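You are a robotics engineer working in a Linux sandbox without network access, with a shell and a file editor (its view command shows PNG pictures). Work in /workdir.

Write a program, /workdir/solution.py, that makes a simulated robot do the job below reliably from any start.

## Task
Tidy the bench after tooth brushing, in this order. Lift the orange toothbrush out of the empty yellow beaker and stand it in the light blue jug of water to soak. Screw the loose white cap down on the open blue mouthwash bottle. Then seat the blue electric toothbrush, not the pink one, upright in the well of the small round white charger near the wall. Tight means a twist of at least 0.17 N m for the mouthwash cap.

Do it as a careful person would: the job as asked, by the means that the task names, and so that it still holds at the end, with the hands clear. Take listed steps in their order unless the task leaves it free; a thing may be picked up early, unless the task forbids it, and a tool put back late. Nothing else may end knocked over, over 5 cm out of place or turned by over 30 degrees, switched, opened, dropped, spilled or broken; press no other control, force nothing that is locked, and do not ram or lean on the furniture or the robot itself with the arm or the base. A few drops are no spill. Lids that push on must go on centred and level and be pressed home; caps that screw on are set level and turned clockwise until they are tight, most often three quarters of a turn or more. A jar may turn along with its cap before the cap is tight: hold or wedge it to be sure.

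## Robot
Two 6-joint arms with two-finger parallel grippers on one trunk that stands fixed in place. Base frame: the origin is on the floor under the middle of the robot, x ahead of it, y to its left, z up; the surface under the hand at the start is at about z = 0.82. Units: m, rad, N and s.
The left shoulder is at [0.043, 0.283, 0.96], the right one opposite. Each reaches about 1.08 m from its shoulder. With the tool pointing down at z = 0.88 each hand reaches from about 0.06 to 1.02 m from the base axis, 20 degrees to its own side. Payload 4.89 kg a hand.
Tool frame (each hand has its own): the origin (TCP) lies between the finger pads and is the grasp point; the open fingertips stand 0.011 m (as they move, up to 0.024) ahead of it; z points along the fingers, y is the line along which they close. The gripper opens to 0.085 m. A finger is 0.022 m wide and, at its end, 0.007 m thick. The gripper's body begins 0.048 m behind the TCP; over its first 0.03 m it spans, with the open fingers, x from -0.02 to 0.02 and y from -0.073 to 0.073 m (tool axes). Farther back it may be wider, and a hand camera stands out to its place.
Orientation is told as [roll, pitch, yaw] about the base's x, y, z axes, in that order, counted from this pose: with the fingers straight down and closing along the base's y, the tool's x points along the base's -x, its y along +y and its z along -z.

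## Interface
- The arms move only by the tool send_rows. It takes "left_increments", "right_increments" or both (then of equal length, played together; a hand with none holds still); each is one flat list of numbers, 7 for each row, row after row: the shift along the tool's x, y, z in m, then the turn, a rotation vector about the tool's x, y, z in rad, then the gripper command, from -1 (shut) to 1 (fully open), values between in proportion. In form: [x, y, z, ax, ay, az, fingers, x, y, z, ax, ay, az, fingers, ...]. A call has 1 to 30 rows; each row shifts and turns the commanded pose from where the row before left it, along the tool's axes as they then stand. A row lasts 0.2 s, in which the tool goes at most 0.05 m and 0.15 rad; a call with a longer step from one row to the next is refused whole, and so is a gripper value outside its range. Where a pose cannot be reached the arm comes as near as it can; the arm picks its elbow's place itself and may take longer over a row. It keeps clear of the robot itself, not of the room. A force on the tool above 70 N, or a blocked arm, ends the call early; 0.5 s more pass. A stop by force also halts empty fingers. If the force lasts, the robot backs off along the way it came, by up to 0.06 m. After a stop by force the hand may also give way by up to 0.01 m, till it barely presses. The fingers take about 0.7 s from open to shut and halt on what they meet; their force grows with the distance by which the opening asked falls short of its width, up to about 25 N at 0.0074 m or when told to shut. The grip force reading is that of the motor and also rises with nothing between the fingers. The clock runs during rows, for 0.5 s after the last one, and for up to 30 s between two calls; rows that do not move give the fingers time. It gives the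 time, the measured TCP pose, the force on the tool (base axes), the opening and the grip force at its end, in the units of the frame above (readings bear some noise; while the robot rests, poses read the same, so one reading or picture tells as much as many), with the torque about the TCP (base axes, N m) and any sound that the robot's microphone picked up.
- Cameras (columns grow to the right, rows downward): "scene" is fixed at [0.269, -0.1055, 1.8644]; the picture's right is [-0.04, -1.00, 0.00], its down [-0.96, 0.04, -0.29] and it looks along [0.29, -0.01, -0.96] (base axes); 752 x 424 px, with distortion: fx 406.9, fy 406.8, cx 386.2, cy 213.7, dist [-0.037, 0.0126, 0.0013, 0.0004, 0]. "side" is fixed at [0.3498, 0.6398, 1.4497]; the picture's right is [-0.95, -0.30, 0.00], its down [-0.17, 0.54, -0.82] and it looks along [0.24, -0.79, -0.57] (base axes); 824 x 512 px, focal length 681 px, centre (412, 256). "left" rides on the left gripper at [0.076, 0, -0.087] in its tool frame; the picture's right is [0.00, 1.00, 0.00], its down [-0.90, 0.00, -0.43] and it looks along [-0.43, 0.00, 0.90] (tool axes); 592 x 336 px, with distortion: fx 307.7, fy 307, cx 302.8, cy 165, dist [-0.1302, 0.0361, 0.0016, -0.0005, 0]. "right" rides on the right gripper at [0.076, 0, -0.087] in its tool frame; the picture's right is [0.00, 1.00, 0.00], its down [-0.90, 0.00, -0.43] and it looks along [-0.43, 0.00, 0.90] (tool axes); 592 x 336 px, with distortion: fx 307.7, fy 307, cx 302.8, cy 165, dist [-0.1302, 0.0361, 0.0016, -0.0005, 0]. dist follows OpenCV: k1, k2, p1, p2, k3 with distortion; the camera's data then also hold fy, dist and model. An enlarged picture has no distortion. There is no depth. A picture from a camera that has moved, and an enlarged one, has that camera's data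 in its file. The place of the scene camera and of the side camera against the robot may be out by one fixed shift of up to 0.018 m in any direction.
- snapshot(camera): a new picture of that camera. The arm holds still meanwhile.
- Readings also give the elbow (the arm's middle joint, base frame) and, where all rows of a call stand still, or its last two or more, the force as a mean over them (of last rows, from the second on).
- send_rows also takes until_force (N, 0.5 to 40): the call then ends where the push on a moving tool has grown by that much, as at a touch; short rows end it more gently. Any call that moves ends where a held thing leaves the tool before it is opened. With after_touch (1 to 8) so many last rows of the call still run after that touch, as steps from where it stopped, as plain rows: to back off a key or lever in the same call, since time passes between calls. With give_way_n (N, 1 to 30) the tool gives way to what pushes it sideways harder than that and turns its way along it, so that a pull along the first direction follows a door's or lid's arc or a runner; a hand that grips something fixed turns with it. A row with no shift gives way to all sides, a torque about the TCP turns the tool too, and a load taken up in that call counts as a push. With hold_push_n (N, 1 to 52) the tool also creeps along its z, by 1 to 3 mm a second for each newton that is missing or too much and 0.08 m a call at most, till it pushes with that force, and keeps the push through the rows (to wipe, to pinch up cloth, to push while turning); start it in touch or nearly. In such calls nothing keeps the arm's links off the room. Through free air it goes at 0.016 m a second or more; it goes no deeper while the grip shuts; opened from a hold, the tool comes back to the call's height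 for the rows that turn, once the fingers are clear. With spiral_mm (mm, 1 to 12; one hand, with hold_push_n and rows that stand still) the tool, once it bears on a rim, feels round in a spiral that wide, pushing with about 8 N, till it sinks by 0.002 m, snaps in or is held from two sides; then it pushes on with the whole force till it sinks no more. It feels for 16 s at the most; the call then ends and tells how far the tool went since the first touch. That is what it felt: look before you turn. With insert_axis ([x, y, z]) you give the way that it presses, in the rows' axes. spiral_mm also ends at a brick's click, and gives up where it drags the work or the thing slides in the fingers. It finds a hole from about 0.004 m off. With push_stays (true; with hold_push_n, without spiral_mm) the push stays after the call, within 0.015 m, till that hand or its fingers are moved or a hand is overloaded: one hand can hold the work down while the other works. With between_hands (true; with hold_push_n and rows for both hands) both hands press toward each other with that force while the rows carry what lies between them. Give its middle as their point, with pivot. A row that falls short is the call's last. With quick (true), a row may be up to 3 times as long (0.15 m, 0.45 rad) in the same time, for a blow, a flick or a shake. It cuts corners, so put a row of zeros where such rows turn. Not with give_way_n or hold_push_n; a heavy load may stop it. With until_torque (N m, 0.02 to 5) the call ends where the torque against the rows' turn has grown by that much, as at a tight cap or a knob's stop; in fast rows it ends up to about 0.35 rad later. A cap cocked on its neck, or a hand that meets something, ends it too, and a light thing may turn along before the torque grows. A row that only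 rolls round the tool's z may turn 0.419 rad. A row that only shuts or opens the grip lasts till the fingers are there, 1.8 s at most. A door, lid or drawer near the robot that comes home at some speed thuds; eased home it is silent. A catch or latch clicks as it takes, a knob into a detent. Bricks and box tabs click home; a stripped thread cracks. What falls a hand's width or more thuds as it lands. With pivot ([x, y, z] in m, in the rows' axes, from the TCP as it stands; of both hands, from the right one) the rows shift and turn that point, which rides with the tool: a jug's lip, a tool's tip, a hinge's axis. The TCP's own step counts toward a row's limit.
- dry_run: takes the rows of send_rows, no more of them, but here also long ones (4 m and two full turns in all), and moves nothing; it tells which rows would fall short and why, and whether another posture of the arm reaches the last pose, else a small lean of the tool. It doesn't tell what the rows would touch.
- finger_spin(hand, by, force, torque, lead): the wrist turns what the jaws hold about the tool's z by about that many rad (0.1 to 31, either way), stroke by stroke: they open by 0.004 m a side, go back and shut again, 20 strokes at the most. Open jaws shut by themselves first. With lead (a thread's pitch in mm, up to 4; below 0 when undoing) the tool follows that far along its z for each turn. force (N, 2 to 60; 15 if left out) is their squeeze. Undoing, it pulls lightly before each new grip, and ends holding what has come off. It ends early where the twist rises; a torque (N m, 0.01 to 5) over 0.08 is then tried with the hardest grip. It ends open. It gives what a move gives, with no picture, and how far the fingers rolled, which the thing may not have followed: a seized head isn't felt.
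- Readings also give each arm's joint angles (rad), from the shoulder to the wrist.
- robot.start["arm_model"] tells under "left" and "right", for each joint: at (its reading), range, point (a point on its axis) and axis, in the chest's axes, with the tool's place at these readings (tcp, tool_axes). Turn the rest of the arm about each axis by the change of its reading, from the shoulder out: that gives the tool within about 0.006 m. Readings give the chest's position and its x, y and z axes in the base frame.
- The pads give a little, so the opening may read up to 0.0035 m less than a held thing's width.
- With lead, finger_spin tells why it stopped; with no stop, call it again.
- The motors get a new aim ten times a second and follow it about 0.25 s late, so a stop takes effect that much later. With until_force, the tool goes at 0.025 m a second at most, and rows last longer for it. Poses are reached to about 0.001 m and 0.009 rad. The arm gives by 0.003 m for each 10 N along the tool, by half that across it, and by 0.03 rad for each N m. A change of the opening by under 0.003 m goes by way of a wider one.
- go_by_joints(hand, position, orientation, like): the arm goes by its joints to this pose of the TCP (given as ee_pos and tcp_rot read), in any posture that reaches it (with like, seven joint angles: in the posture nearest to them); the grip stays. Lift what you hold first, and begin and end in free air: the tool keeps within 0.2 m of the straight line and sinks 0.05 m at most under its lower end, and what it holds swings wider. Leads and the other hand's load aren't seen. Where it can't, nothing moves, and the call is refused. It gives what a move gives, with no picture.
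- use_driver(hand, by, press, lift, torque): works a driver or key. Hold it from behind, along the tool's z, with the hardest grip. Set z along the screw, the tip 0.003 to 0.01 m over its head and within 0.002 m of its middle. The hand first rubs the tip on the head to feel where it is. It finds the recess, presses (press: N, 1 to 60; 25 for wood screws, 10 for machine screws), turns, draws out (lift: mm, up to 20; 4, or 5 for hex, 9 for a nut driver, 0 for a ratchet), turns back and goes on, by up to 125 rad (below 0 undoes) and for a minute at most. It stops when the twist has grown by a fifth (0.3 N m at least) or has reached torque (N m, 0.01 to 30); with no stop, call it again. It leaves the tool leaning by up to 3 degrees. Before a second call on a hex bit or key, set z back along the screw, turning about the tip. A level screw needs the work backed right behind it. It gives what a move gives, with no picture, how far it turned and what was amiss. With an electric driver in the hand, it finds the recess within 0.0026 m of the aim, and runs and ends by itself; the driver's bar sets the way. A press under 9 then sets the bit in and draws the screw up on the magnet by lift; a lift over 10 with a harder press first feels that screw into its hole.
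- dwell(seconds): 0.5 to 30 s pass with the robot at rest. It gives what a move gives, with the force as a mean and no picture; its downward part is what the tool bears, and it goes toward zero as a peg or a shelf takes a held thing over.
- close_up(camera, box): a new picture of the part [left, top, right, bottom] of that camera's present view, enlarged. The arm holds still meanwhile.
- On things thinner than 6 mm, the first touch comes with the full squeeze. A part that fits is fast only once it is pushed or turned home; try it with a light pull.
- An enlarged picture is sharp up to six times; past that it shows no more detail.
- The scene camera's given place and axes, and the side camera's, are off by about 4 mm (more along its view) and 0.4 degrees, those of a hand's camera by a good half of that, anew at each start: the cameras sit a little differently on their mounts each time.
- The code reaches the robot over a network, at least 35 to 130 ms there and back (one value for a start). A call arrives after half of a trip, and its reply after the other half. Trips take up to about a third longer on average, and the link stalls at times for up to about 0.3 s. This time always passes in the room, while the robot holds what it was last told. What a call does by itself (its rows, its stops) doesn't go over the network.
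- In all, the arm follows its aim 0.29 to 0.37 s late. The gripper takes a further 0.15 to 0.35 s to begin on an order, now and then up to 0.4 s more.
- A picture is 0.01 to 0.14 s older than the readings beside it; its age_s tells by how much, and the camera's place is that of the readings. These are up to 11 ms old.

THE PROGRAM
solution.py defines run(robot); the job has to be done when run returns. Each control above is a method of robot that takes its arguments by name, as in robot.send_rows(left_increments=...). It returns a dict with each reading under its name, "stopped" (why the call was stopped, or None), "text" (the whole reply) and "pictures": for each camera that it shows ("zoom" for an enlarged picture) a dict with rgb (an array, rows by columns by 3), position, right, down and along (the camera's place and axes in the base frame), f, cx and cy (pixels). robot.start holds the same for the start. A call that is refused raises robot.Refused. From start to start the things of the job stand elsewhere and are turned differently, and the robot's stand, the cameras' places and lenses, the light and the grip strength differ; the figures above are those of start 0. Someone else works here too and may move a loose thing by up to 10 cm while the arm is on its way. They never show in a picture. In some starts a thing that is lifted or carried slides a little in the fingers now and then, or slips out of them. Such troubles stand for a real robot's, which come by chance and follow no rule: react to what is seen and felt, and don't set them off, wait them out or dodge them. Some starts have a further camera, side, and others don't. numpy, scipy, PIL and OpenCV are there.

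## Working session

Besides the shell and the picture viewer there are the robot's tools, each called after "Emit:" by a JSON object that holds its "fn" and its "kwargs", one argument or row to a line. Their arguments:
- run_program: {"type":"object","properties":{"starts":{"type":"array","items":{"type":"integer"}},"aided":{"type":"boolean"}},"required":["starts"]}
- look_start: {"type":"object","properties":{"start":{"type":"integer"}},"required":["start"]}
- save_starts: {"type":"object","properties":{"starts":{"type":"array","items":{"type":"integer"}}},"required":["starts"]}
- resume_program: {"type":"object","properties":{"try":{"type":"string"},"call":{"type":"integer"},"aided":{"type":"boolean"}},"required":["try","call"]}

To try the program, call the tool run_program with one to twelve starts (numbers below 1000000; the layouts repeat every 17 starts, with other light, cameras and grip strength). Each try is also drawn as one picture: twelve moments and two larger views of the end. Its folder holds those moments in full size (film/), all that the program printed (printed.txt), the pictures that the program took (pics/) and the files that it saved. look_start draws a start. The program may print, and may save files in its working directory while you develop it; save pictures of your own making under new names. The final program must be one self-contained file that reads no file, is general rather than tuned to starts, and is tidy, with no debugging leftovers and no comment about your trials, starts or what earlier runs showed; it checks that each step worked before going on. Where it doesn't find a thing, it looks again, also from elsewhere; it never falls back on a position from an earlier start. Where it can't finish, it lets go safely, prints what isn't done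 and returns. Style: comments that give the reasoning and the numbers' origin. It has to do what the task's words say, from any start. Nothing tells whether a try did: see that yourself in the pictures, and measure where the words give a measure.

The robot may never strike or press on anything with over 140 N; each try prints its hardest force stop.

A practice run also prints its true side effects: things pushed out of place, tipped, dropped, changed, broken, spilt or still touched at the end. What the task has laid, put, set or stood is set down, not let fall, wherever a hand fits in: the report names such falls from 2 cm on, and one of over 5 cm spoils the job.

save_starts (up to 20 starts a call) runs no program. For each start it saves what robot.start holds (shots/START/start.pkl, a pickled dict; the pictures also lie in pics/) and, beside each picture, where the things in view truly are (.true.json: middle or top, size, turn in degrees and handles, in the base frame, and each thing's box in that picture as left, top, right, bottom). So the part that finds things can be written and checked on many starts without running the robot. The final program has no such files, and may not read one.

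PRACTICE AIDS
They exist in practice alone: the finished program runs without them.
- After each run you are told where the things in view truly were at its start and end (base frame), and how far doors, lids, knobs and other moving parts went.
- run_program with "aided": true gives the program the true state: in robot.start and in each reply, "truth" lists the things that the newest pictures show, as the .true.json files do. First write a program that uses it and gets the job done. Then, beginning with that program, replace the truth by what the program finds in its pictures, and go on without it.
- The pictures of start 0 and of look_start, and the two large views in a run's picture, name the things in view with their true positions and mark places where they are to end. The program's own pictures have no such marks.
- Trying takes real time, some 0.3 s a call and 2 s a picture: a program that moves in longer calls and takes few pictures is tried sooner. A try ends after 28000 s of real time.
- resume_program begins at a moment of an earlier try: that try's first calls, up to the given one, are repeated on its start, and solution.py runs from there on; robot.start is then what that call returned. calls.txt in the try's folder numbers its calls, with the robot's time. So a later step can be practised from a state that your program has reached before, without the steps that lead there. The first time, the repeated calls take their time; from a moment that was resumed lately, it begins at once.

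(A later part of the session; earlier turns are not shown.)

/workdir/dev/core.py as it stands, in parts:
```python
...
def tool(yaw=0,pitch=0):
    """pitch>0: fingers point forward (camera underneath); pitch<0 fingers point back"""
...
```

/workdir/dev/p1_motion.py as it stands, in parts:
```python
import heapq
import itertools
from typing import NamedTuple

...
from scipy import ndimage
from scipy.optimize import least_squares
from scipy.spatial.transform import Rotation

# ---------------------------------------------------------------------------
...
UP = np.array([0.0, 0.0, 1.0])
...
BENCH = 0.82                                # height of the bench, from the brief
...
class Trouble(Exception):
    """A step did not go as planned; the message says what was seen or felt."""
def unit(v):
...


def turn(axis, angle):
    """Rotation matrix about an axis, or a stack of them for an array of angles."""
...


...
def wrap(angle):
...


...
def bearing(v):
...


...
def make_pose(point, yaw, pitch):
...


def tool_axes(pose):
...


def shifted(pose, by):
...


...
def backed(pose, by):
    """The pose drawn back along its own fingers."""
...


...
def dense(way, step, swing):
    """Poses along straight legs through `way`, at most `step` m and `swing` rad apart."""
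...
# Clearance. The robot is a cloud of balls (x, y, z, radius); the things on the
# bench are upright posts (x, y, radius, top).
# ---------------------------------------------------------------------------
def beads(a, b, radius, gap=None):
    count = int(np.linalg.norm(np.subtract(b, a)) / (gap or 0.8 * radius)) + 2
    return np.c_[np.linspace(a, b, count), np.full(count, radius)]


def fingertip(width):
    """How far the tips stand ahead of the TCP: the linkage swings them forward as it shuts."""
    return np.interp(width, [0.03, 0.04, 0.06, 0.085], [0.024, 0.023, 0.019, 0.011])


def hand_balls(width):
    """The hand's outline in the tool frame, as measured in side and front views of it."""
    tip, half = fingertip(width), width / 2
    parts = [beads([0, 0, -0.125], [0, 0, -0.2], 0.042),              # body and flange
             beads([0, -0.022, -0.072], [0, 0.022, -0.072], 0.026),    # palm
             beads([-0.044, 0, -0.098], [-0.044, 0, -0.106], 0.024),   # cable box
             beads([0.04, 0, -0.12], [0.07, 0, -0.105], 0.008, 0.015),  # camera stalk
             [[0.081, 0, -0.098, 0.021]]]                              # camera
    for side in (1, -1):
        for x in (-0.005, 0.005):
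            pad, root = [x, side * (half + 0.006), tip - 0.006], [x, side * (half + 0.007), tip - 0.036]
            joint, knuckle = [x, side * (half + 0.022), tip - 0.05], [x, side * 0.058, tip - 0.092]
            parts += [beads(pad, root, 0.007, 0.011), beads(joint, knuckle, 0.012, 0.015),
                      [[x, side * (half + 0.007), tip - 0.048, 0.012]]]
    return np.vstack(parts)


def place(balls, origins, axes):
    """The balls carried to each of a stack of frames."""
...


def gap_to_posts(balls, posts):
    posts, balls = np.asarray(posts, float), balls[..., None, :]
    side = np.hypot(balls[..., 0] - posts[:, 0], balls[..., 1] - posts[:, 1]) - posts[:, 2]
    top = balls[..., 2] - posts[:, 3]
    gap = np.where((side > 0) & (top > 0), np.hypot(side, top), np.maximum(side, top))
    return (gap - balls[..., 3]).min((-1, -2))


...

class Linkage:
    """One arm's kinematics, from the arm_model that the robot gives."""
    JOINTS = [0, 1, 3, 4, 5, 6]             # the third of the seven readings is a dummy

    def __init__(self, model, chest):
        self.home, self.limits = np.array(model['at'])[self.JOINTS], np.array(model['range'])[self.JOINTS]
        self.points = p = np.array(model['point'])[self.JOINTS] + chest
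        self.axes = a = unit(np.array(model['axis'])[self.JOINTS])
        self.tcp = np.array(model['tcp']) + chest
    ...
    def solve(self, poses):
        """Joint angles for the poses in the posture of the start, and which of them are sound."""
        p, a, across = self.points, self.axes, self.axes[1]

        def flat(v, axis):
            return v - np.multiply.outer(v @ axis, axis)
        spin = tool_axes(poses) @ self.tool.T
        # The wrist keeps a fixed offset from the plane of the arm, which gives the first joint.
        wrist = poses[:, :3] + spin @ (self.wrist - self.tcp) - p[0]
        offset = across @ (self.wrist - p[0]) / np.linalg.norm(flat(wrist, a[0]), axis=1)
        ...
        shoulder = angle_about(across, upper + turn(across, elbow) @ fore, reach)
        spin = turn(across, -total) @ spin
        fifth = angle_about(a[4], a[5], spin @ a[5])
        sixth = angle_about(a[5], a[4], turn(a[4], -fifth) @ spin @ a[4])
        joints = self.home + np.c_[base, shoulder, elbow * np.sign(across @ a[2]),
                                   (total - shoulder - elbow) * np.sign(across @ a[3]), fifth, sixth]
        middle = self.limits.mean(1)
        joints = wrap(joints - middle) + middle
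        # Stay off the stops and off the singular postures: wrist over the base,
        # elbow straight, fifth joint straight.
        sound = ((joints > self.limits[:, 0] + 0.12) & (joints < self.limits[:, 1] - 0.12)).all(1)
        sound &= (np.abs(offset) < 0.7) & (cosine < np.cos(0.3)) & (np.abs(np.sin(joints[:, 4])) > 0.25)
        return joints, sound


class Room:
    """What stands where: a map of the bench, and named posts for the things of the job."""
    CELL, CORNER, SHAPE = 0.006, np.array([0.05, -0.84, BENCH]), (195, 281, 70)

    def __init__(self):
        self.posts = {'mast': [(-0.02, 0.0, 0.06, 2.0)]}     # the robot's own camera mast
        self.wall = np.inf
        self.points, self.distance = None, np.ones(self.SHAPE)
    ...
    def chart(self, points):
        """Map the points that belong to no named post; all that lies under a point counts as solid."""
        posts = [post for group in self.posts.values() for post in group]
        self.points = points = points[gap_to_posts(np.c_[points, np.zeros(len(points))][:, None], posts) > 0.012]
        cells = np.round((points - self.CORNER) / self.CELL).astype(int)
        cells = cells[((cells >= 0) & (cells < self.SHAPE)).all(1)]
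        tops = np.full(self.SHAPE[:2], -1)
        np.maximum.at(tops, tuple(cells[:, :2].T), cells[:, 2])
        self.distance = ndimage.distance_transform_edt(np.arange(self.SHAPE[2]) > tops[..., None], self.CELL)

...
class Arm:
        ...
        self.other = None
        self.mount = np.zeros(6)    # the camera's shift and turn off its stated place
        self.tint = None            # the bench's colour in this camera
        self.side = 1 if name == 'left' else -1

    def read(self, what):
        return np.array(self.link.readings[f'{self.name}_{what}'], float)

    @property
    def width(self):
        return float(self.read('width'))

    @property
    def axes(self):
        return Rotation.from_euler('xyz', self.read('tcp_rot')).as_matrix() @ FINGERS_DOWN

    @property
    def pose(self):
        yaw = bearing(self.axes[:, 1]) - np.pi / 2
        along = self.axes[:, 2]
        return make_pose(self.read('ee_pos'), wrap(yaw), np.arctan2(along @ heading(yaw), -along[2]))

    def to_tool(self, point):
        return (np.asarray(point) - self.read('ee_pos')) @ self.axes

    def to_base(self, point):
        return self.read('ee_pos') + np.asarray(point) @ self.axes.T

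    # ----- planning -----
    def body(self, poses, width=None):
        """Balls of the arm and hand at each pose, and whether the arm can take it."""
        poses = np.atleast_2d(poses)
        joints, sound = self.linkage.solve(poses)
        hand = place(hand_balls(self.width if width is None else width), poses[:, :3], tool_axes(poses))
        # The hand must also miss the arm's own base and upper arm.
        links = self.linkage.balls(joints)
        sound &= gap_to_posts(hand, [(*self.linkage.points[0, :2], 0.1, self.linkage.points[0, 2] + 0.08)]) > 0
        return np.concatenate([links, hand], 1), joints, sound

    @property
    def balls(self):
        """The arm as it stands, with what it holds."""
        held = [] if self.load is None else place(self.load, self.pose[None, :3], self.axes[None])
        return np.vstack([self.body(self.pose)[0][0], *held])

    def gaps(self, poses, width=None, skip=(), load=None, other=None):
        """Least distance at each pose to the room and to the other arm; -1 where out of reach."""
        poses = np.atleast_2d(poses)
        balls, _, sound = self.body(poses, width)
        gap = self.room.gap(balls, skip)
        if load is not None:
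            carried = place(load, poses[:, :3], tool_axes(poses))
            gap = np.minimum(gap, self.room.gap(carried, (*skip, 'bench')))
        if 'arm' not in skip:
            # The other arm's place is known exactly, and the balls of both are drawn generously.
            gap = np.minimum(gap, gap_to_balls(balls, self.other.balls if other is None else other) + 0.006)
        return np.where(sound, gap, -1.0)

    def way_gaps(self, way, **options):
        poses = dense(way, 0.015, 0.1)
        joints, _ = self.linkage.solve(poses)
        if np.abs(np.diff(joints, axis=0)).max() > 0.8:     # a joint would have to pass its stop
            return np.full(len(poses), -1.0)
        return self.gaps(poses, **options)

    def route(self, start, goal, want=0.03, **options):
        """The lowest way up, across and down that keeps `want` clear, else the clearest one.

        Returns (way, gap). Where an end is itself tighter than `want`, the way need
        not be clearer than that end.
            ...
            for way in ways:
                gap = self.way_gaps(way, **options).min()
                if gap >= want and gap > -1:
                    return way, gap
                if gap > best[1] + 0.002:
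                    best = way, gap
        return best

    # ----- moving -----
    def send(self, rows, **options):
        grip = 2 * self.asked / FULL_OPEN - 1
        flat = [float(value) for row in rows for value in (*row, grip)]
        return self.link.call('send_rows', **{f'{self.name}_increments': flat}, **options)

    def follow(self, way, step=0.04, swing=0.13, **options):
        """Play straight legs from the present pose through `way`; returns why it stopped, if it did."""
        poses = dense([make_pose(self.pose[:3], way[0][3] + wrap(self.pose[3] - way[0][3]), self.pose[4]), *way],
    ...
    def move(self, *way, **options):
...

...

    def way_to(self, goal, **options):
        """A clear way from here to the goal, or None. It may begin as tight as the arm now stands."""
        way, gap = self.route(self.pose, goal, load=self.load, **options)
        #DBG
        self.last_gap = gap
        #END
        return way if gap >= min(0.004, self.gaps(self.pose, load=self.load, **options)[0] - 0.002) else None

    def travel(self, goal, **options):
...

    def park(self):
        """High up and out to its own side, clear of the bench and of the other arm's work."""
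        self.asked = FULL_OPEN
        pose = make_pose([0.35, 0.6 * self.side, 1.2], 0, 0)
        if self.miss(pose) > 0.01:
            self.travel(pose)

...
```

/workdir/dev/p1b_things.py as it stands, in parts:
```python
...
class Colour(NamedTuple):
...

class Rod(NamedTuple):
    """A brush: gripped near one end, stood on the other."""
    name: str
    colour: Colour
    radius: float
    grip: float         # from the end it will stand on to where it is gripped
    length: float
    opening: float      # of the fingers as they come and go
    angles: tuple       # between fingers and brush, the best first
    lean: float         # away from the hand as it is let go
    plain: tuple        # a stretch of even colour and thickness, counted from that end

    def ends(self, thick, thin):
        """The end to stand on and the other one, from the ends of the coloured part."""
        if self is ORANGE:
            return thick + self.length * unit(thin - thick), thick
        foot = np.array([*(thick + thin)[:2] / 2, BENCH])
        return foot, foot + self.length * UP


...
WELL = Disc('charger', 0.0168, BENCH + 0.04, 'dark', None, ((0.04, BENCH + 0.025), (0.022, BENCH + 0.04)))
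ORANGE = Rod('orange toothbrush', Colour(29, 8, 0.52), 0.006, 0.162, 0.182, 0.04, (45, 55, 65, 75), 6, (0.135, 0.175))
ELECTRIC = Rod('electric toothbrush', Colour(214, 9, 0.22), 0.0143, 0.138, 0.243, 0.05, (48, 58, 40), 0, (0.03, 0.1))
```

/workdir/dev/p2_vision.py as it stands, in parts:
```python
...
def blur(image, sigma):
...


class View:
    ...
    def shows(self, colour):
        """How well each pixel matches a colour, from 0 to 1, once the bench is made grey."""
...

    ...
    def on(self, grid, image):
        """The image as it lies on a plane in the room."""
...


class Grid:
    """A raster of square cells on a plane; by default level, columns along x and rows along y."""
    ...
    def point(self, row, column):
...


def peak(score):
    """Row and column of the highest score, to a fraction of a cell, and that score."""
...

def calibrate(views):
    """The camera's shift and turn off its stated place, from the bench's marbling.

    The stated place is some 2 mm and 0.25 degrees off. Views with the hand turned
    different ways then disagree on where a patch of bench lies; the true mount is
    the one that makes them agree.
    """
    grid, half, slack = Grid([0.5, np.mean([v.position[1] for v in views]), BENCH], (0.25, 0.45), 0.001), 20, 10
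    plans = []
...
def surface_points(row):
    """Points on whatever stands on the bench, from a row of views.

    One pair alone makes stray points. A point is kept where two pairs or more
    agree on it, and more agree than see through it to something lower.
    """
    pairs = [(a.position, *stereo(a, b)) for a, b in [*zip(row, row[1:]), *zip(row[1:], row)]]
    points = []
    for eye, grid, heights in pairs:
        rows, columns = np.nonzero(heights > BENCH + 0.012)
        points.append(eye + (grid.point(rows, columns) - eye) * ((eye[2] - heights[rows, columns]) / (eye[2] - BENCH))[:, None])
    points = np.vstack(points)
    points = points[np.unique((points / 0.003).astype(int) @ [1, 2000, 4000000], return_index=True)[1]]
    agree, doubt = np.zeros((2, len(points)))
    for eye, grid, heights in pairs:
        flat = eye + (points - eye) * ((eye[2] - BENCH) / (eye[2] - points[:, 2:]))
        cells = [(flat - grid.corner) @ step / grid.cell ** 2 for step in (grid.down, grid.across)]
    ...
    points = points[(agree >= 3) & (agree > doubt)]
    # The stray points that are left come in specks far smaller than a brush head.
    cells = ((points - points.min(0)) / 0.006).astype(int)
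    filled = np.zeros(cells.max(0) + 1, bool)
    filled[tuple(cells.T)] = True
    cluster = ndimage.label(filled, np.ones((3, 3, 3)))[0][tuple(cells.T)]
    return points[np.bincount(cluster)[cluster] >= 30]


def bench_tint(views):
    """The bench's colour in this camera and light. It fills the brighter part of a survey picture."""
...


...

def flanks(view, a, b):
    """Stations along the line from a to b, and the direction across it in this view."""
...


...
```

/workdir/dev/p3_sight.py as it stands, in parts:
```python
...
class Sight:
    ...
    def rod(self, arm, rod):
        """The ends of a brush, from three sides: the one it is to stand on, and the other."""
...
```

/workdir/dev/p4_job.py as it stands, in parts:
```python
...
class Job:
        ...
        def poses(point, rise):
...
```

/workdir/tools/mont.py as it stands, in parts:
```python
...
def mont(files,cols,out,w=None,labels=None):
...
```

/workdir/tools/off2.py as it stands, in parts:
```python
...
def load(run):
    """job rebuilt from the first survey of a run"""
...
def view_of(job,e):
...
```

```bash
cd /workdir
python3 - <<'E'
p='dev/p1_motion.py';s=open(p).read()
s=s.replace("import heapq\nimport itertools\n","import functools\nimport itertools\n")
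s=s.replace("from scipy.optimize import least_squares\n","from scipy.optimize import least_squares\nfrom scipy.sparse.csgraph import dijkstra\n")
s=s.replace("def hand_balls(width):","@functools.lru_cache\ndef hand_balls(width):")
a=s.index("def gap_to_posts(");b=s.index("class Linkage:")
s=s[:a]+'''def nearby(balls, places, radii):
    """Which places come within ROOMY of the box around the balls; the rest need no test."""
    corners = balls.reshape(-1, 4)[:, :places.shape[1]]
    reach = (radii + balls[..., 3].max() + ROOMY)[:, None]
    return ((places > corners.min(0) - reach) & (places < corners.max(0) + reach)).all(1)


def gap_to_posts(balls, posts):
    posts = np.array(posts, float).reshape(-1, 4)
    x, y, radius, top = posts[nearby(balls, posts[:, :2], posts[:, 2])].T
    side, over = np.hypot(balls[..., :1] - x, balls[..., 1:2] - y) - radius, balls[..., 2:3] - top
    gap = np.where((side > 0) & (over > 0), np.hypot(side, over), np.maximum(side, over))
    return (gap - balls[..., 3:]).min((-1, -2), initial=ROOMY)


def gap_to_balls(balls, others):
    others = others[nearby(balls, others[:, :3], others[:, 3])]
    a, b = balls[..., :3], others[:, :3]
    squared = np.sum(a * a, -1)[..., None] + np.sum(b * b, -1) - 2 * a @ b.T
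    return (np.sqrt(squared.clip(0)) - balls[..., 3:] - others[:, 3]).min((-1, -2), initial=ROOMY)


'''+s[b:]
s=s.replace('''# bench are upright posts (x, y, radius, top).
# ---------------------------------------------------------------------------
''','''# bench are upright posts (x, y, radius, top).
# ---------------------------------------------------------------------------
ROOMY = 0.04        # a gap beyond which more is no better
NARROW = 0.004      # the least gap to pass: a little more than the map's error


''')
s=s.replace('''        return joints, sound


class Room:''','''        return joints, sound

    def unwound(self, poses):
        """The poses with their yaw counted as the wrist rolls, so that no turn between them passes its stop."""
        rolled = (self.solve(poses)[0] - self.home)[:, [0, 5]] @ (self.axes[[0, 5]] @ UP)
        rolled += bearing(self.tool[:, 1]) - np.pi / 2
        return np.c_[poses[:, :3], rolled + wrap(poses[:, 3] - rolled), poses[:, 4]]


class Room:''')
s=s.replace("points[gap_to_posts(np.c_[points, np.zeros(len(points))][:, None], posts) > 0.012]","points[gap_to_posts(dots(points), posts) > 0.012]")
s=s.replace('''def fingertip(width):''','''def dots(points):
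    """Each point as a cloud of one ball of no size."""
    return np.c_[points, np.zeros(len(points))][:, None]


def fingertip(width):''')
s=s.replace('''    @property
    def balls(self):
        """The arm as it stands, with what it holds."""
        held = [] if self.load is None else place(self.load, self.pose[None, :3], self.axes[None])
        return np.vstack([self.body(self.pose)[0][0], *held])
''','''    @functools.lru_cache(maxsize=4)
    def body_at(self, pose, width):
        return self.body(pose, width)[0][0]

    @property
    def balls(self):
        """The arm as it stands, with what it holds."""
        held = [] if self.load is None else place(self.load, self.pose[None, :3], self.axes[None])
        return np.vstack([self.body_at(tuple(self.pose), self.width), *held])
''')
a=s.index("    def way_gaps(");b=s.index("    # ----- moving -----")
s=s[:a]+'''    def route(self, goal, **options):
        """A way from here to the goal as (pose, least gap on the leg to it) for each leg, or None.

        The stations are the two ends, each also drawn back, drawn in and lifted. A leg
        costs its length, and more the narrower it is. It is taken to be as roomy as its
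        stations till the cheapest way uses it; only then is it tested.
        """
        options['load'] = self.load
        ends = np.array([self.pose, goal])
        offsets = itertools.product((0, 0.06), (0, 0.08, 0.18), (0, 0.04, 0.1, 0.17, 0.25, 0.33))
        stations = self.linkage.unwound(np.array([shifted(backed(end, back), [-inward, 0, rise])
                                                  for back, inward, rise in offsets for end in ends]))
        # Half way, high up and well within reach, the hand can make any turn.
        hub = make_pose([0.47, np.clip(ends[:, 1].mean(), -0.35, 0.35), 1.25], *stations[:2, 3:].mean(0))
        stations = np.vstack([stations, hub])
        room = self.gaps(stations, **options)
        least = min(NARROW, room[0] - 0.002)            # it may begin as narrow as the arm now stands
        gaps, tested = np.minimum.outer(room, room), set()
        lengths = np.linalg.norm((stations[:, None] - stations) * [1, 1, 1, 0.12, 0.12], axis=2) + 0.02
        while len(tested) < 120 and least > -1:
            costs = np.where(gaps >= least, lengths * (1 + ((ROOMY - gaps) / 0.012).clip(0) ** 2), np.inf)
            before, path = dijkstra(costs, indices=0, return_predecessors=True)[1], [1]
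            if before[1] < 0:
                break
            while path[0]:
                path.insert(0, before[path[0]])
            legs = list(zip(path, path[1:]))
            if tested.issuperset(legs):
                return [(stations[b], gaps[a, b]) for a, b in legs]
            for a, b in set(legs) - tested:
                gaps[a, b] = self.gaps(dense(stations[[a, b]], 0.015, 0.1), **options).min()
                tested.add((a, b))
        return None

'''+s[b:]
a=s.index("    def way_to(");b=s.index("    def park(")
s=s[:a]+'''    def travel(self, *goals, **options):
        """Go to the first of the goals to which there is a clear way; returns its index."""
        for index, goal in enumerate(goals):
            legs = self.route(goal, **options)
            #DBG
            print(f'   {self.name} travel to', np.round(goal[:3], 3), np.degrees(goal[3:]).round(), 'gaps', legs and [round(float(g), 3) for _, g in legs], 't', self.link.readings['t'])
            #END
            if legs:
                way = [self.linkage.unwound(self.pose[None])[0]]
                for station, gap in legs:
                    # The arm trails its aim and so cuts corners: slow down where it is narrow, and with a load.
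                    step = np.clip(gap + 0.008, 0.012, 0.04 if self.load is None else 0.025)
                    way += [*dense([way[-1], station], step, 3.3 * step)[1:], station]
                self.move(*way[1:-1], step=0.045, swing=0.14)
                return index
        raise Trouble(f'there is no clear way for the {self.name} arm')

    def travel_to_best(self, poses, scores, **options):
        order = [index for index in np.argsort(-scores)[:8] if np.isfinite(scores[index])]
        return order[self.travel(*poses[order], **options)]

'''+s[b:]
open(p,'w').write(s)
E
grep -n "hand_balls(" dev/*.py
```

```text
dev/kin.py:14:def hand_balls(w):
dev/p1_motion.py:132:def hand_balls(width):
dev/p1_motion.py:351:        hand = place(hand_balls(self.width if width is None else width), poses[:, :3], tool_axes(poses))
dev/p3_sight.py:104:        own = np.vstack([hand_balls(arm.asked or arm.width), *([] if arm.load is None else [arm.load])])
```

```bash
cd /workdir && python3 - <<'E'
p='dev/p1_motion.py';s=open(p).read()
s=s.replace('"""Joint angles for the poses in the posture of the start, and which of them are sound."""','"""Joint angles for the poses in the posture of the start, and the angle each has to spare."""')
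a=s.index("        # Stay off the stops and off");b=s.index("    def unwound(")
s=s[:a]+'''        # Stay off the stops and off the singular postures: wrist over the base,
        # elbow straight, fifth joint straight.
        stops = np.minimum(joints - self.limits[:, 0], self.limits[:, 1] - joints).min(1)
        return joints, np.min([stops - 0.1, 0.75 - np.abs(offset), np.abs(elbow + bend) - 0.25,
                               np.abs(np.sin(joints[:, 4])) - 0.22], 0)

'''+s[b:]
a=s.index("    # ----- planning -----");b=s.index("    def route(")
s=s[:a]+'''    # ----- planning -----
    def body(self, poses, width):
        """Balls of the arm and hand at each pose, and the room that the arm itself leaves there."""
        joints, spare = self.linkage.solve(poses)
        hand = place(hand_balls(width), poses[:, :3], tool_axes(poses))
        base = self.linkage.points[0]
        # An angle to spare counts as it would 0.3 m from the joint.
        room = np.minimum(0.3 * spare, gap_to_posts(hand, [(*base[:2], 0.1, base[2] + 0.08)]))
        return np.concatenate([self.linkage.balls(joints), hand], 1), room

    @functools.lru_cache
    def body_at(self, pose, width):
        return self.body(np.array([pose]), width)[0][0]

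    @property
    def balls(self):
        """The arm as it stands, without what it holds."""
        return self.body_at(tuple(self.pose), self.width)

    def carried(self, poses):
        return place(self.load, poses[:, :3], tool_axes(poses))

    def gaps(self, poses, width=None, skip=(), other=None):
        """Least distance at each pose to the room and to the other arm; below 0 where out of reach."""
        balls, room = self.body(poses, width or self.asked or self.width)
        gap = np.minimum(room, self.room.gap(balls, skip))
        if self.load is not None:
            gap = np.minimum(gap, self.room.gap(self.carried(poses), (*skip, 'bench')))
        if 'arm' not in skip:
            # The other arm's place is known exactly, and the balls of both are drawn generously.
            gap = np.minimum(gap, gap_to_balls(balls, self.other.balls if other is None else other) + 0.006)
        return gap

'''+s[b:]
s=s.replace("""        options['load'] = self.load
""","")
s=s.replace("""        least = min(NARROW, room[0] - 0.002)            # it may begin as narrow as the arm now stands
""","""        least = np.full((len(stations), 1), NARROW)
        least[0] = min(NARROW, room[0] - 0.002)         # it may begin as narrow as the arm now stands
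""")
s=s.replace("while len(tested) < 120 and least > -1:","while len(tested) < 120:")
s=s.replace("""        yaw = bearing(self.axes[:, 1]) - np.pi / 2
        along = self.axes[:, 2]
""","""        _, closing, along = self.axes.T
        yaw = bearing(closing) - np.pi / 2
""")
open(p,'w').write(s)
E
cat > /tmp/t4.py <<'E'
exec(open('/workdir/tools/off2.py').read())
job,log=load('010_start4');L,R=job.arms
rng=np.random.default_rng(0)
for A in (L,R):
    P=np.c_[rng.uniform([.25,-.5,.9],[.9,.5,1.3],(4000,3)),rng.uniform(-np.pi,np.pi,4000),rng.uniform(-1.25,1.1,4000)]
    j,sp=A.linkage.solve(P);ok=A.body(P,.04)[1]>.004;U=A.linkage.unwound(P)
    rolled=(j-A.linkage.home)[:,[0,5]]@(A.linkage.axes[[0,5]]@UP)
    print(ok.mean(),np.degrees(np.abs(U[:,3]-rolled)[ok]).max(),np.degrees(U[ok,3]).min(),np.degrees(U[ok,3]).max(),A.linkage.limits.round(2).tolist())
E
python3 /tmp/t4.py
```

```text
0.56825 31.337632027614198 -223.1894075651018 205.02630659232145 [[-2.97, 2.97], [-1.66, 1.95], [0.03, 2.86], [-1.15, 4.76], [-2.97, 2.97], [-3.05, 3.05]]
0.57525 30.49080030260135 -201.6569482008333 226.14231084429005 [[-2.97, 2.97], [-1.66, 1.95], [0.03, 2.86], [-1.15, 4.76], [-2.97, 2.97], [-3.05, 3.05]]
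```

```bash
cd /workdir && python3 - <<'E'
p='dev/p1_motion.py';s=open(p).read()
s=s.replace('''    @property
    def balls(self):
        """The arm as it stands, without what it holds."""
        return self.body_at(tuple(self.pose), self.width)

    def carried(self, poses):
        return place(self.load, poses[:, :3], tool_axes(poses))
''','''    @property
    def balls(self):
        """The arm as it stands."""
        return self.body_at(tuple(self.pose), self.width)

    def carried(self, poses):
        """Balls of the held thing at each pose; none for an empty hand."""
        return place(np.zeros((0, 4)) if self.load is None else self.load, poses[:, :3], tool_axes(poses))
''')
s=s.replace('''            gap = np.minimum(gap, gap_to_balls(balls, self.other.balls if other is None else other) + 0.006)
''','''            if other is None:
                other = np.vstack([self.other.balls, *self.other.carried(self.other.pose[None])])
            gap = np.minimum(gap, gap_to_balls(np.concatenate([balls, self.carried(poses)], 1), other) + 0.006)
''')
open(p,'w').write(s)

p='dev/p1b_things.py';s=open(p).read()
a=s.index("class Rod(");b=s.index("JUG = ")
s=s[:a]+'''class Rod(NamedTuple):
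    """A brush. Its foot is the end that it is to stand on; it is gripped near the other."""
    name: str
    colour: Colour
    radius: float
    length: float
    coloured: tuple     # the stretch that has the colour, counted from the foot
    grip: float         # from the foot
    opening: float      # of the fingers as they come and go
    angles: tuple       # between fingers and brush, the best first
    lean: float         # away from the hand as it is let go


'''+s[b:]
s=s[:s.index("ORANGE = ")]+'''ORANGE = Rod('orange toothbrush', Colour(29, 8, 0.52), 0.006, 0.182, (0.025, 0.182), 0.16, 0.04, (45, 55, 65, 75), 6)
ELECTRIC = Rod('electric toothbrush', Colour(214, 9, 0.22), 0.0143, 0.243, (0, 0.155), 0.138, 0.05, (48, 58, 40), 0)
'''
open(p,'w').write(s)

p='dev/p2_vision.py';s=open(p).read()
s=s[:s.index("def flanks(")]+'''class Line(NamedTuple):
    """Where a brush is: its foot, and the direction from its top to its foot."""
    foot: np.ndarray
    axis: np.ndarray

    def at(self, along):
        return self.foot - np.multiply.outer(along, self.axis)


def find_rod(views, rod, middle, extent, cell, shun=()):
    """Roughly where the brush is, or None; it is not sought within the posts to `shun`.

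    The cells that have its colour in nearly all views make up its body.
    """
    images = [np.dstack([view.shows(rod.colour) * view.clear, view.clear]) for view in views]
    points = []
    for height in np.arange(BENCH, BENCH + 0.21, cell):
        grid = Grid([*middle[:2], height], extent, cell)
        coloured, seen = cv2.split(sum(view.on(grid, image) for view, image in zip(views, images)))
        points.append(grid.point(*np.nonzero(coloured > 0.72 * np.maximum(seen, 3))))
    points = np.vstack(points)
    if len(points) and shun:
        points = points[gap_to_posts(dots(points), shun) > 0.01]
    # A white patch or key parts the colour; cells of 0.012 m bridge such gaps.
    for own in clusters(points, 0.012, 30)[:5]:
        centre = own.mean(0)
        axes = np.linalg.svd(own - centre, full_matrices=False)[2]
        along, aside = (own - centre) @ axes[0], (own - centre) @ axes[2]
        ends = np.percentile(along, [0.2, 99.8])
        #DBG
        print('   rod',rod.name,len(own),(centre+np.outer(ends,axes[0])).round(4).tolist(),'len',np.ptp(ends).round(3),'std',((own-centre)@axes.T).std(0).round(4),'skew',ends.sum().round(3))
        #END
        if 0.035 < np.ptp(ends) < 0.26 and aside.std() < 0.6 * rod.radius + 0.002:
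            # The body's centre lies nearer to its thicker end.
            thick, thin = centre + np.outer(ends[np.argsort(np.abs(ends))], axes[0])
            if rod is ORANGE:
                return Line(thick + rod.length * unit(thin - thick), unit(thin - thick))
            if abs(axes[0, 2]) > 0.7:
                return Line(np.array([*centre[:2], BENCH]), -UP)
            return Line(thick, unit(thick - thin))
    return None


def mid_plane(view, colour, radius, a, b, reach):
    """The normal of the plane from the camera through the middle of a coloured rod, or None.

    The rod is sought within `reach` of the line from a to b. Both its edges are
    blurred alike, so its middle is truer than either.
    """
    cell, across = 0.0005, unit(np.cross(b - a, a - view.position))
    grid = Grid((a + b) / 2, (reach + 3 * radius, np.linalg.norm(b - a) / 2), cell, across, unit(b - a))
    shares, sigma = np.linspace(0, 1, 40), 0.8 * radius / cell
    rows = np.round(shares * (grid.size[1] - 1)).astype(int)
    clear = ndimage.minimum_filter1d(view.on(grid, view.clear)[rows], int(2.5 * radius / cell), axis=1)
    # 1 on the middle of a band as wide as the rod, 0 on a wide patch of the colour.
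    ridge = -ndimage.gaussian_filter1d(view.on(grid, view.shows(colour))[rows], sigma, order=2) * sigma ** 2 / 0.46
    columns = grid.size[0] // 2 + np.arange(-int(reach / cell), int(reach / cell) + 1)
    lines = [np.arange(len(rows)), columns[:, None, None] * (1 - shares) + columns[:, None] * shares]
    total = ndimage.map_coordinates(ridge.clip(0) * clear, np.broadcast_arrays(*lines), order=1).sum(-1)
    first, last, best = peak(total)
    #DBG
    print('     mid_plane', np.round([(first - len(columns) // 2) * .5, (last - len(columns) // 2) * .5, best / 40, clear[:, grid.size[0] // 2].mean()], 2))
    #END
    if best < 0.15 * len(rows) or max(abs(first - len(columns) // 2), abs(last - len(columns) // 2)) > reach / cell - 1:
        return None
    return unit(np.cross(*(grid.point(rows[[0, -1]], columns[0] + np.array([first, last])) - view.position)))


def fit_rod(views, rod, line, reach):
    """Where the planes through the brush from several cameras meet; None if they do not."""
    ends = line.at(rod.coloured)
    planes = [(view.position, mid_plane(view, rod.colour, rod.radius, *ends, reach)) for view in views]
    if planes[0][1] is None:
        return None
    eyes, normals = (np.array(part) for part in zip(*(plane for plane in planes if plane[1] is not None)))
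    aside = np.linalg.svd(line.axis[None])[2][1:]
    shifts, _, rank, _ = np.linalg.lstsq(normals @ aside.T, np.sum(normals * eyes, 1)[:, None] - normals @ ends.T, rcond=0.2)
    ends = ends + shifts.T @ aside
    miss = np.abs(normals @ ends.T - np.sum(normals * eyes, 1)[:, None]).max()
    #DBG
    print('     fit_rod rank', rank, 'of', len(normals), 'miss', round(miss * 1000, 1))
    #END
    if rank < 2 or miss > 0.0025:
        return None
    axis = unit(ends[0] - ends[1])
    return Line(ends[1] + rod.coloured[1] * axis, axis)


def slid(view, rod, line):
    """The line moved along itself till the colour ends where it should; the view must be square on."""
    beyond = np.linspace(-0.03, 0.03, 121)
    pixels = view.pixels(line.at(rod.coloured[1] + beyond))
    colour = ndimage.map_coordinates(blur(view.shows(rod.colour), 2), pixels.T[::-1], order=1)
    return line._replace(foot=line.at(beyond[np.argmax(np.cumsum(colour - 0.35))]))
'''
a=s.index("    # The stray points that are left");b=s.index("def bench_tint(")
s=s[:a]+'''    # The stray points that are left come in specks far smaller than a brush head.
    return np.vstack(clusters(points, 0.006, 30))


'''+s[b:]
s=s.replace('''def calibrate(views):''','''def clusters(points, cell, least):
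    """The groups of at least `least` points whose cells touch, the largest first."""
    if len(points) < least:
        return []
    cells = ((points - points.min(0)) / cell).astype(int)
    filled = np.zeros(cells.max(0) + 1, bool)
    filled[tuple(cells.T)] = True
    labels = ndimage.label(filled, np.ones((3, 3, 3)))[0][tuple(cells.T)]
    sizes = np.bincount(labels)
    return [points[labels == label] for label in np.argsort(-sizes) if sizes[label] >= least]


def calibrate(views):''')
open(p,'w').write(s)
E
cat > /tmp/t5.py <<'E'
exec(open('/workdir/tools/off2.py').read())
for run in ('010_start9','010_start0','010_start4','010_start7'):
    job,log=load(run)
    P=[(i,e) for i,e in enumerate(log) if 'picture' in e and e['by'][-1]=='rod']
    groups=[]
    for i,e in P:
        if groups and i-groups[-1][-1][0]==1: groups[-1].append((i,e))
        else: groups.append([(i,e)])
    for g in groups:
        if len(g)<3: continue
        es=[e for _,e in g[-3:]];rod,n=(ORANGE,'toothbrush') if es[0]['arm']=='right' else (ELECTRIC,'electric toothbrush')
        c=np.array(es[-1]['truth'][n]['centre']);V=[view_of(job,e) for e in es]
        t=time.process_time();l=find_rod(V,rod,c,.2,.003);t1=time.process_time()
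        if l is None: print(run,'none');continue
        f=fit_rod(V,rod,l,.025)
        print(run,rod.name,'true',c,'rough',l.at([0,rod.length]).ravel(),'fit',f and f.at([0,rod.length]).ravel(),round(t1-t,1),round(time.process_time()-t1,1))
        nx=log[g[-1][0]+1]
        if f and nx.get('by',[''])[-1]=='stand_brush':
            v=view_of(job,nx);f2=fit_rod([v,*V],rod,f,.008)
            print('   pregrasp',f2 and slid(v,rod,f2).at([0,rod.length]).ravel())
E
python3 /tmp/t5.py
```

```text
   rod orange toothbrush 131 [[0.5019, 0.0173, 0.9133], [0.5022, -0.0569, 0.9075]] len 0.074 std [0.0184 0.0049 0.001 ] skew 0.001
     mid_plane [-2.24 -0.19  0.5   1.  ]
     mid_plane [ 7.05 -0.35  0.64  1.  ]
     mid_plane [ 4.5  -0.48  0.46  1.  ]
     fit_rod rank 2 of 3 miss 1.6
010_start9 orange toothbrush true [ 0.5   -0.072  0.918] rough [ 0.5025 -0.1642  0.8992  0.5019  0.0173  0.9133] fit [ 0.5011 -0.1647  0.9112  0.5022  0.0173  0.913 ] 0.3 0.2
     mid_plane [2.09 2.18 0.58 0.85]
     mid_plane [0.19 0.09 0.52 1.  ]
     mid_plane [1.48 0.11 0.62 1.  ]
     mid_plane [-1.65 -0.06  0.45  1.  ]
     fit_rod rank 2 of 4 miss 1.7
   pregrasp [ 0.5003 -0.1632  0.9098  0.5015  0.0188  0.9122]
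   rod orange toothbrush 106 [[0.4529, -0.0476, 0.9091], [0.4516, 0.018, 0.9125]] len 0.066 std [0.0185 0.0039 0.001 ] skew -0.001
     mid_plane [-0.27  0.67  0.75  1.  ]
     mid_plane [2.8  0.26 0.64 1.  ]
     mid_plane [ 6.66 -1.95  0.45  1.  ]
     fit_rod rank 2 of 3 miss 0.3
010_start0 orange toothbrush true [ 0.45  -0.072  0.918] rough [ 0.4553 -0.1637  0.903   0.4516  0.018   0.9125] fit [ 0.4508 -0.1638  0.9107  0.4521  0.0182  0.91  ] 0.3 0.2
     mid_plane [1.28 1.5  0.62 0.89]
     mid_plane [-0.12 -0.28  0.75  1.  ]
     mid_plane [0.21 0.3  0.64 1.  ]
     mid_plane [-0.13 -0.14  0.45  1.  ]
     fit_rod rank 2 of 4 miss 1.1
   pregrasp [ 0.4504 -0.1638  0.9107  0.4517  0.0182  0.9101]
   rod electric toothbrush 801 [[0.7093, 0.2079, 0.8616], [0.7173, 0.1986, 0.979]] len 0.118 std [0.026  0.0086 0.0061] skew -0.013
     mid_plane [3.89 5.03 1.01 1.  ]
     mid_plane [-0.43 -0.34  0.97  1.  ]
     mid_plane [3.21 4.95 0.34 1.  ]
     fit_rod rank 2 of 3 miss 5.0
010_start0 electric toothbrush true [0.72  0.2   0.941] rough [0.7137 0.2028 0.82   0.7137 0.2028 1.063 ] fit None 0.3 0.2
   rod electric toothbrush 3624 [[0.6997, 0.166, 0.8371], [0.7369, 0.2774, 0.8364]] len 0.117 std [0.0331 0.0103 0.0067] skew -0.0
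     mid_plane [-0.59 -1.49  1.    1.  ]
     mid_plane [ 0.04 -0.1   0.99  1.  ]
     mid_plane [0.53 1.92 0.76 1.  ]
     fit_rod rank 2 of 3 miss 0.5
010_start0 electric toothbrush true [0.699 0.162 0.835] rough [0.7369 0.2774 0.8364 0.6599 0.0469 0.8379] fit [0.7368 0.2774 0.8352 0.6596 0.047  0.833 ] 0.4 0.2Traceback (most recent call last):
  File "/tmp/t5.py", line 17, in <module>
    nx=log[g[-1][0]+1]
       ~~~^^^^^^^^^^^^
IndexError: list index out of range
```

```bash
cd /workdir && cat > /tmp/t6.py <<'E'
exec(open('/workdir/tools/off2.py').read())
sys.path.insert(0,'/workdir/tools');from mont import mont
ims=[]
for run,arm in (('010_start9','right'),('010_start0','right'),('010_start4','right'),('010_start0','left')):
    job,log=load(run)
    P=[e for i,e in enumerate(log) if 'picture' in e and e['by'][-1]=='rod' and e['arm']==arm][:3]
    rod,n=(ORANGE,'toothbrush') if arm=='right' else (ELECTRIC,'electric toothbrush')
    for e in P:
        v=view_of(job,e);c=np.array(e['truth'][n]['centre'])
        a,b=(c+[0,-.091,-.004],c+[0,.091,-.004]) if rod is ORANGE else (c-[0,0,.1215],c+[0,0,.05])
        ac=unit(np.cross(b-a,a-v.position));g=Grid((a+b)/2,(.1,.022),.0004,unit(b-a),ac)
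        im=v.on(g,v.rgb)[...,::-1].astype(np.uint8);m=cv2.cvtColor((v.on(g,v.shows(rod.colour))*255).astype(np.uint8),cv2.COLOR_GRAY2BGR);m[m.shape[0]//2]=(0,0,255)
        ims.append(np.vstack([im,m]))
mont(ims,3,'/workdir/m.png',501)
E
python3 /tmp/t6.py
```

```text
(no output)
```

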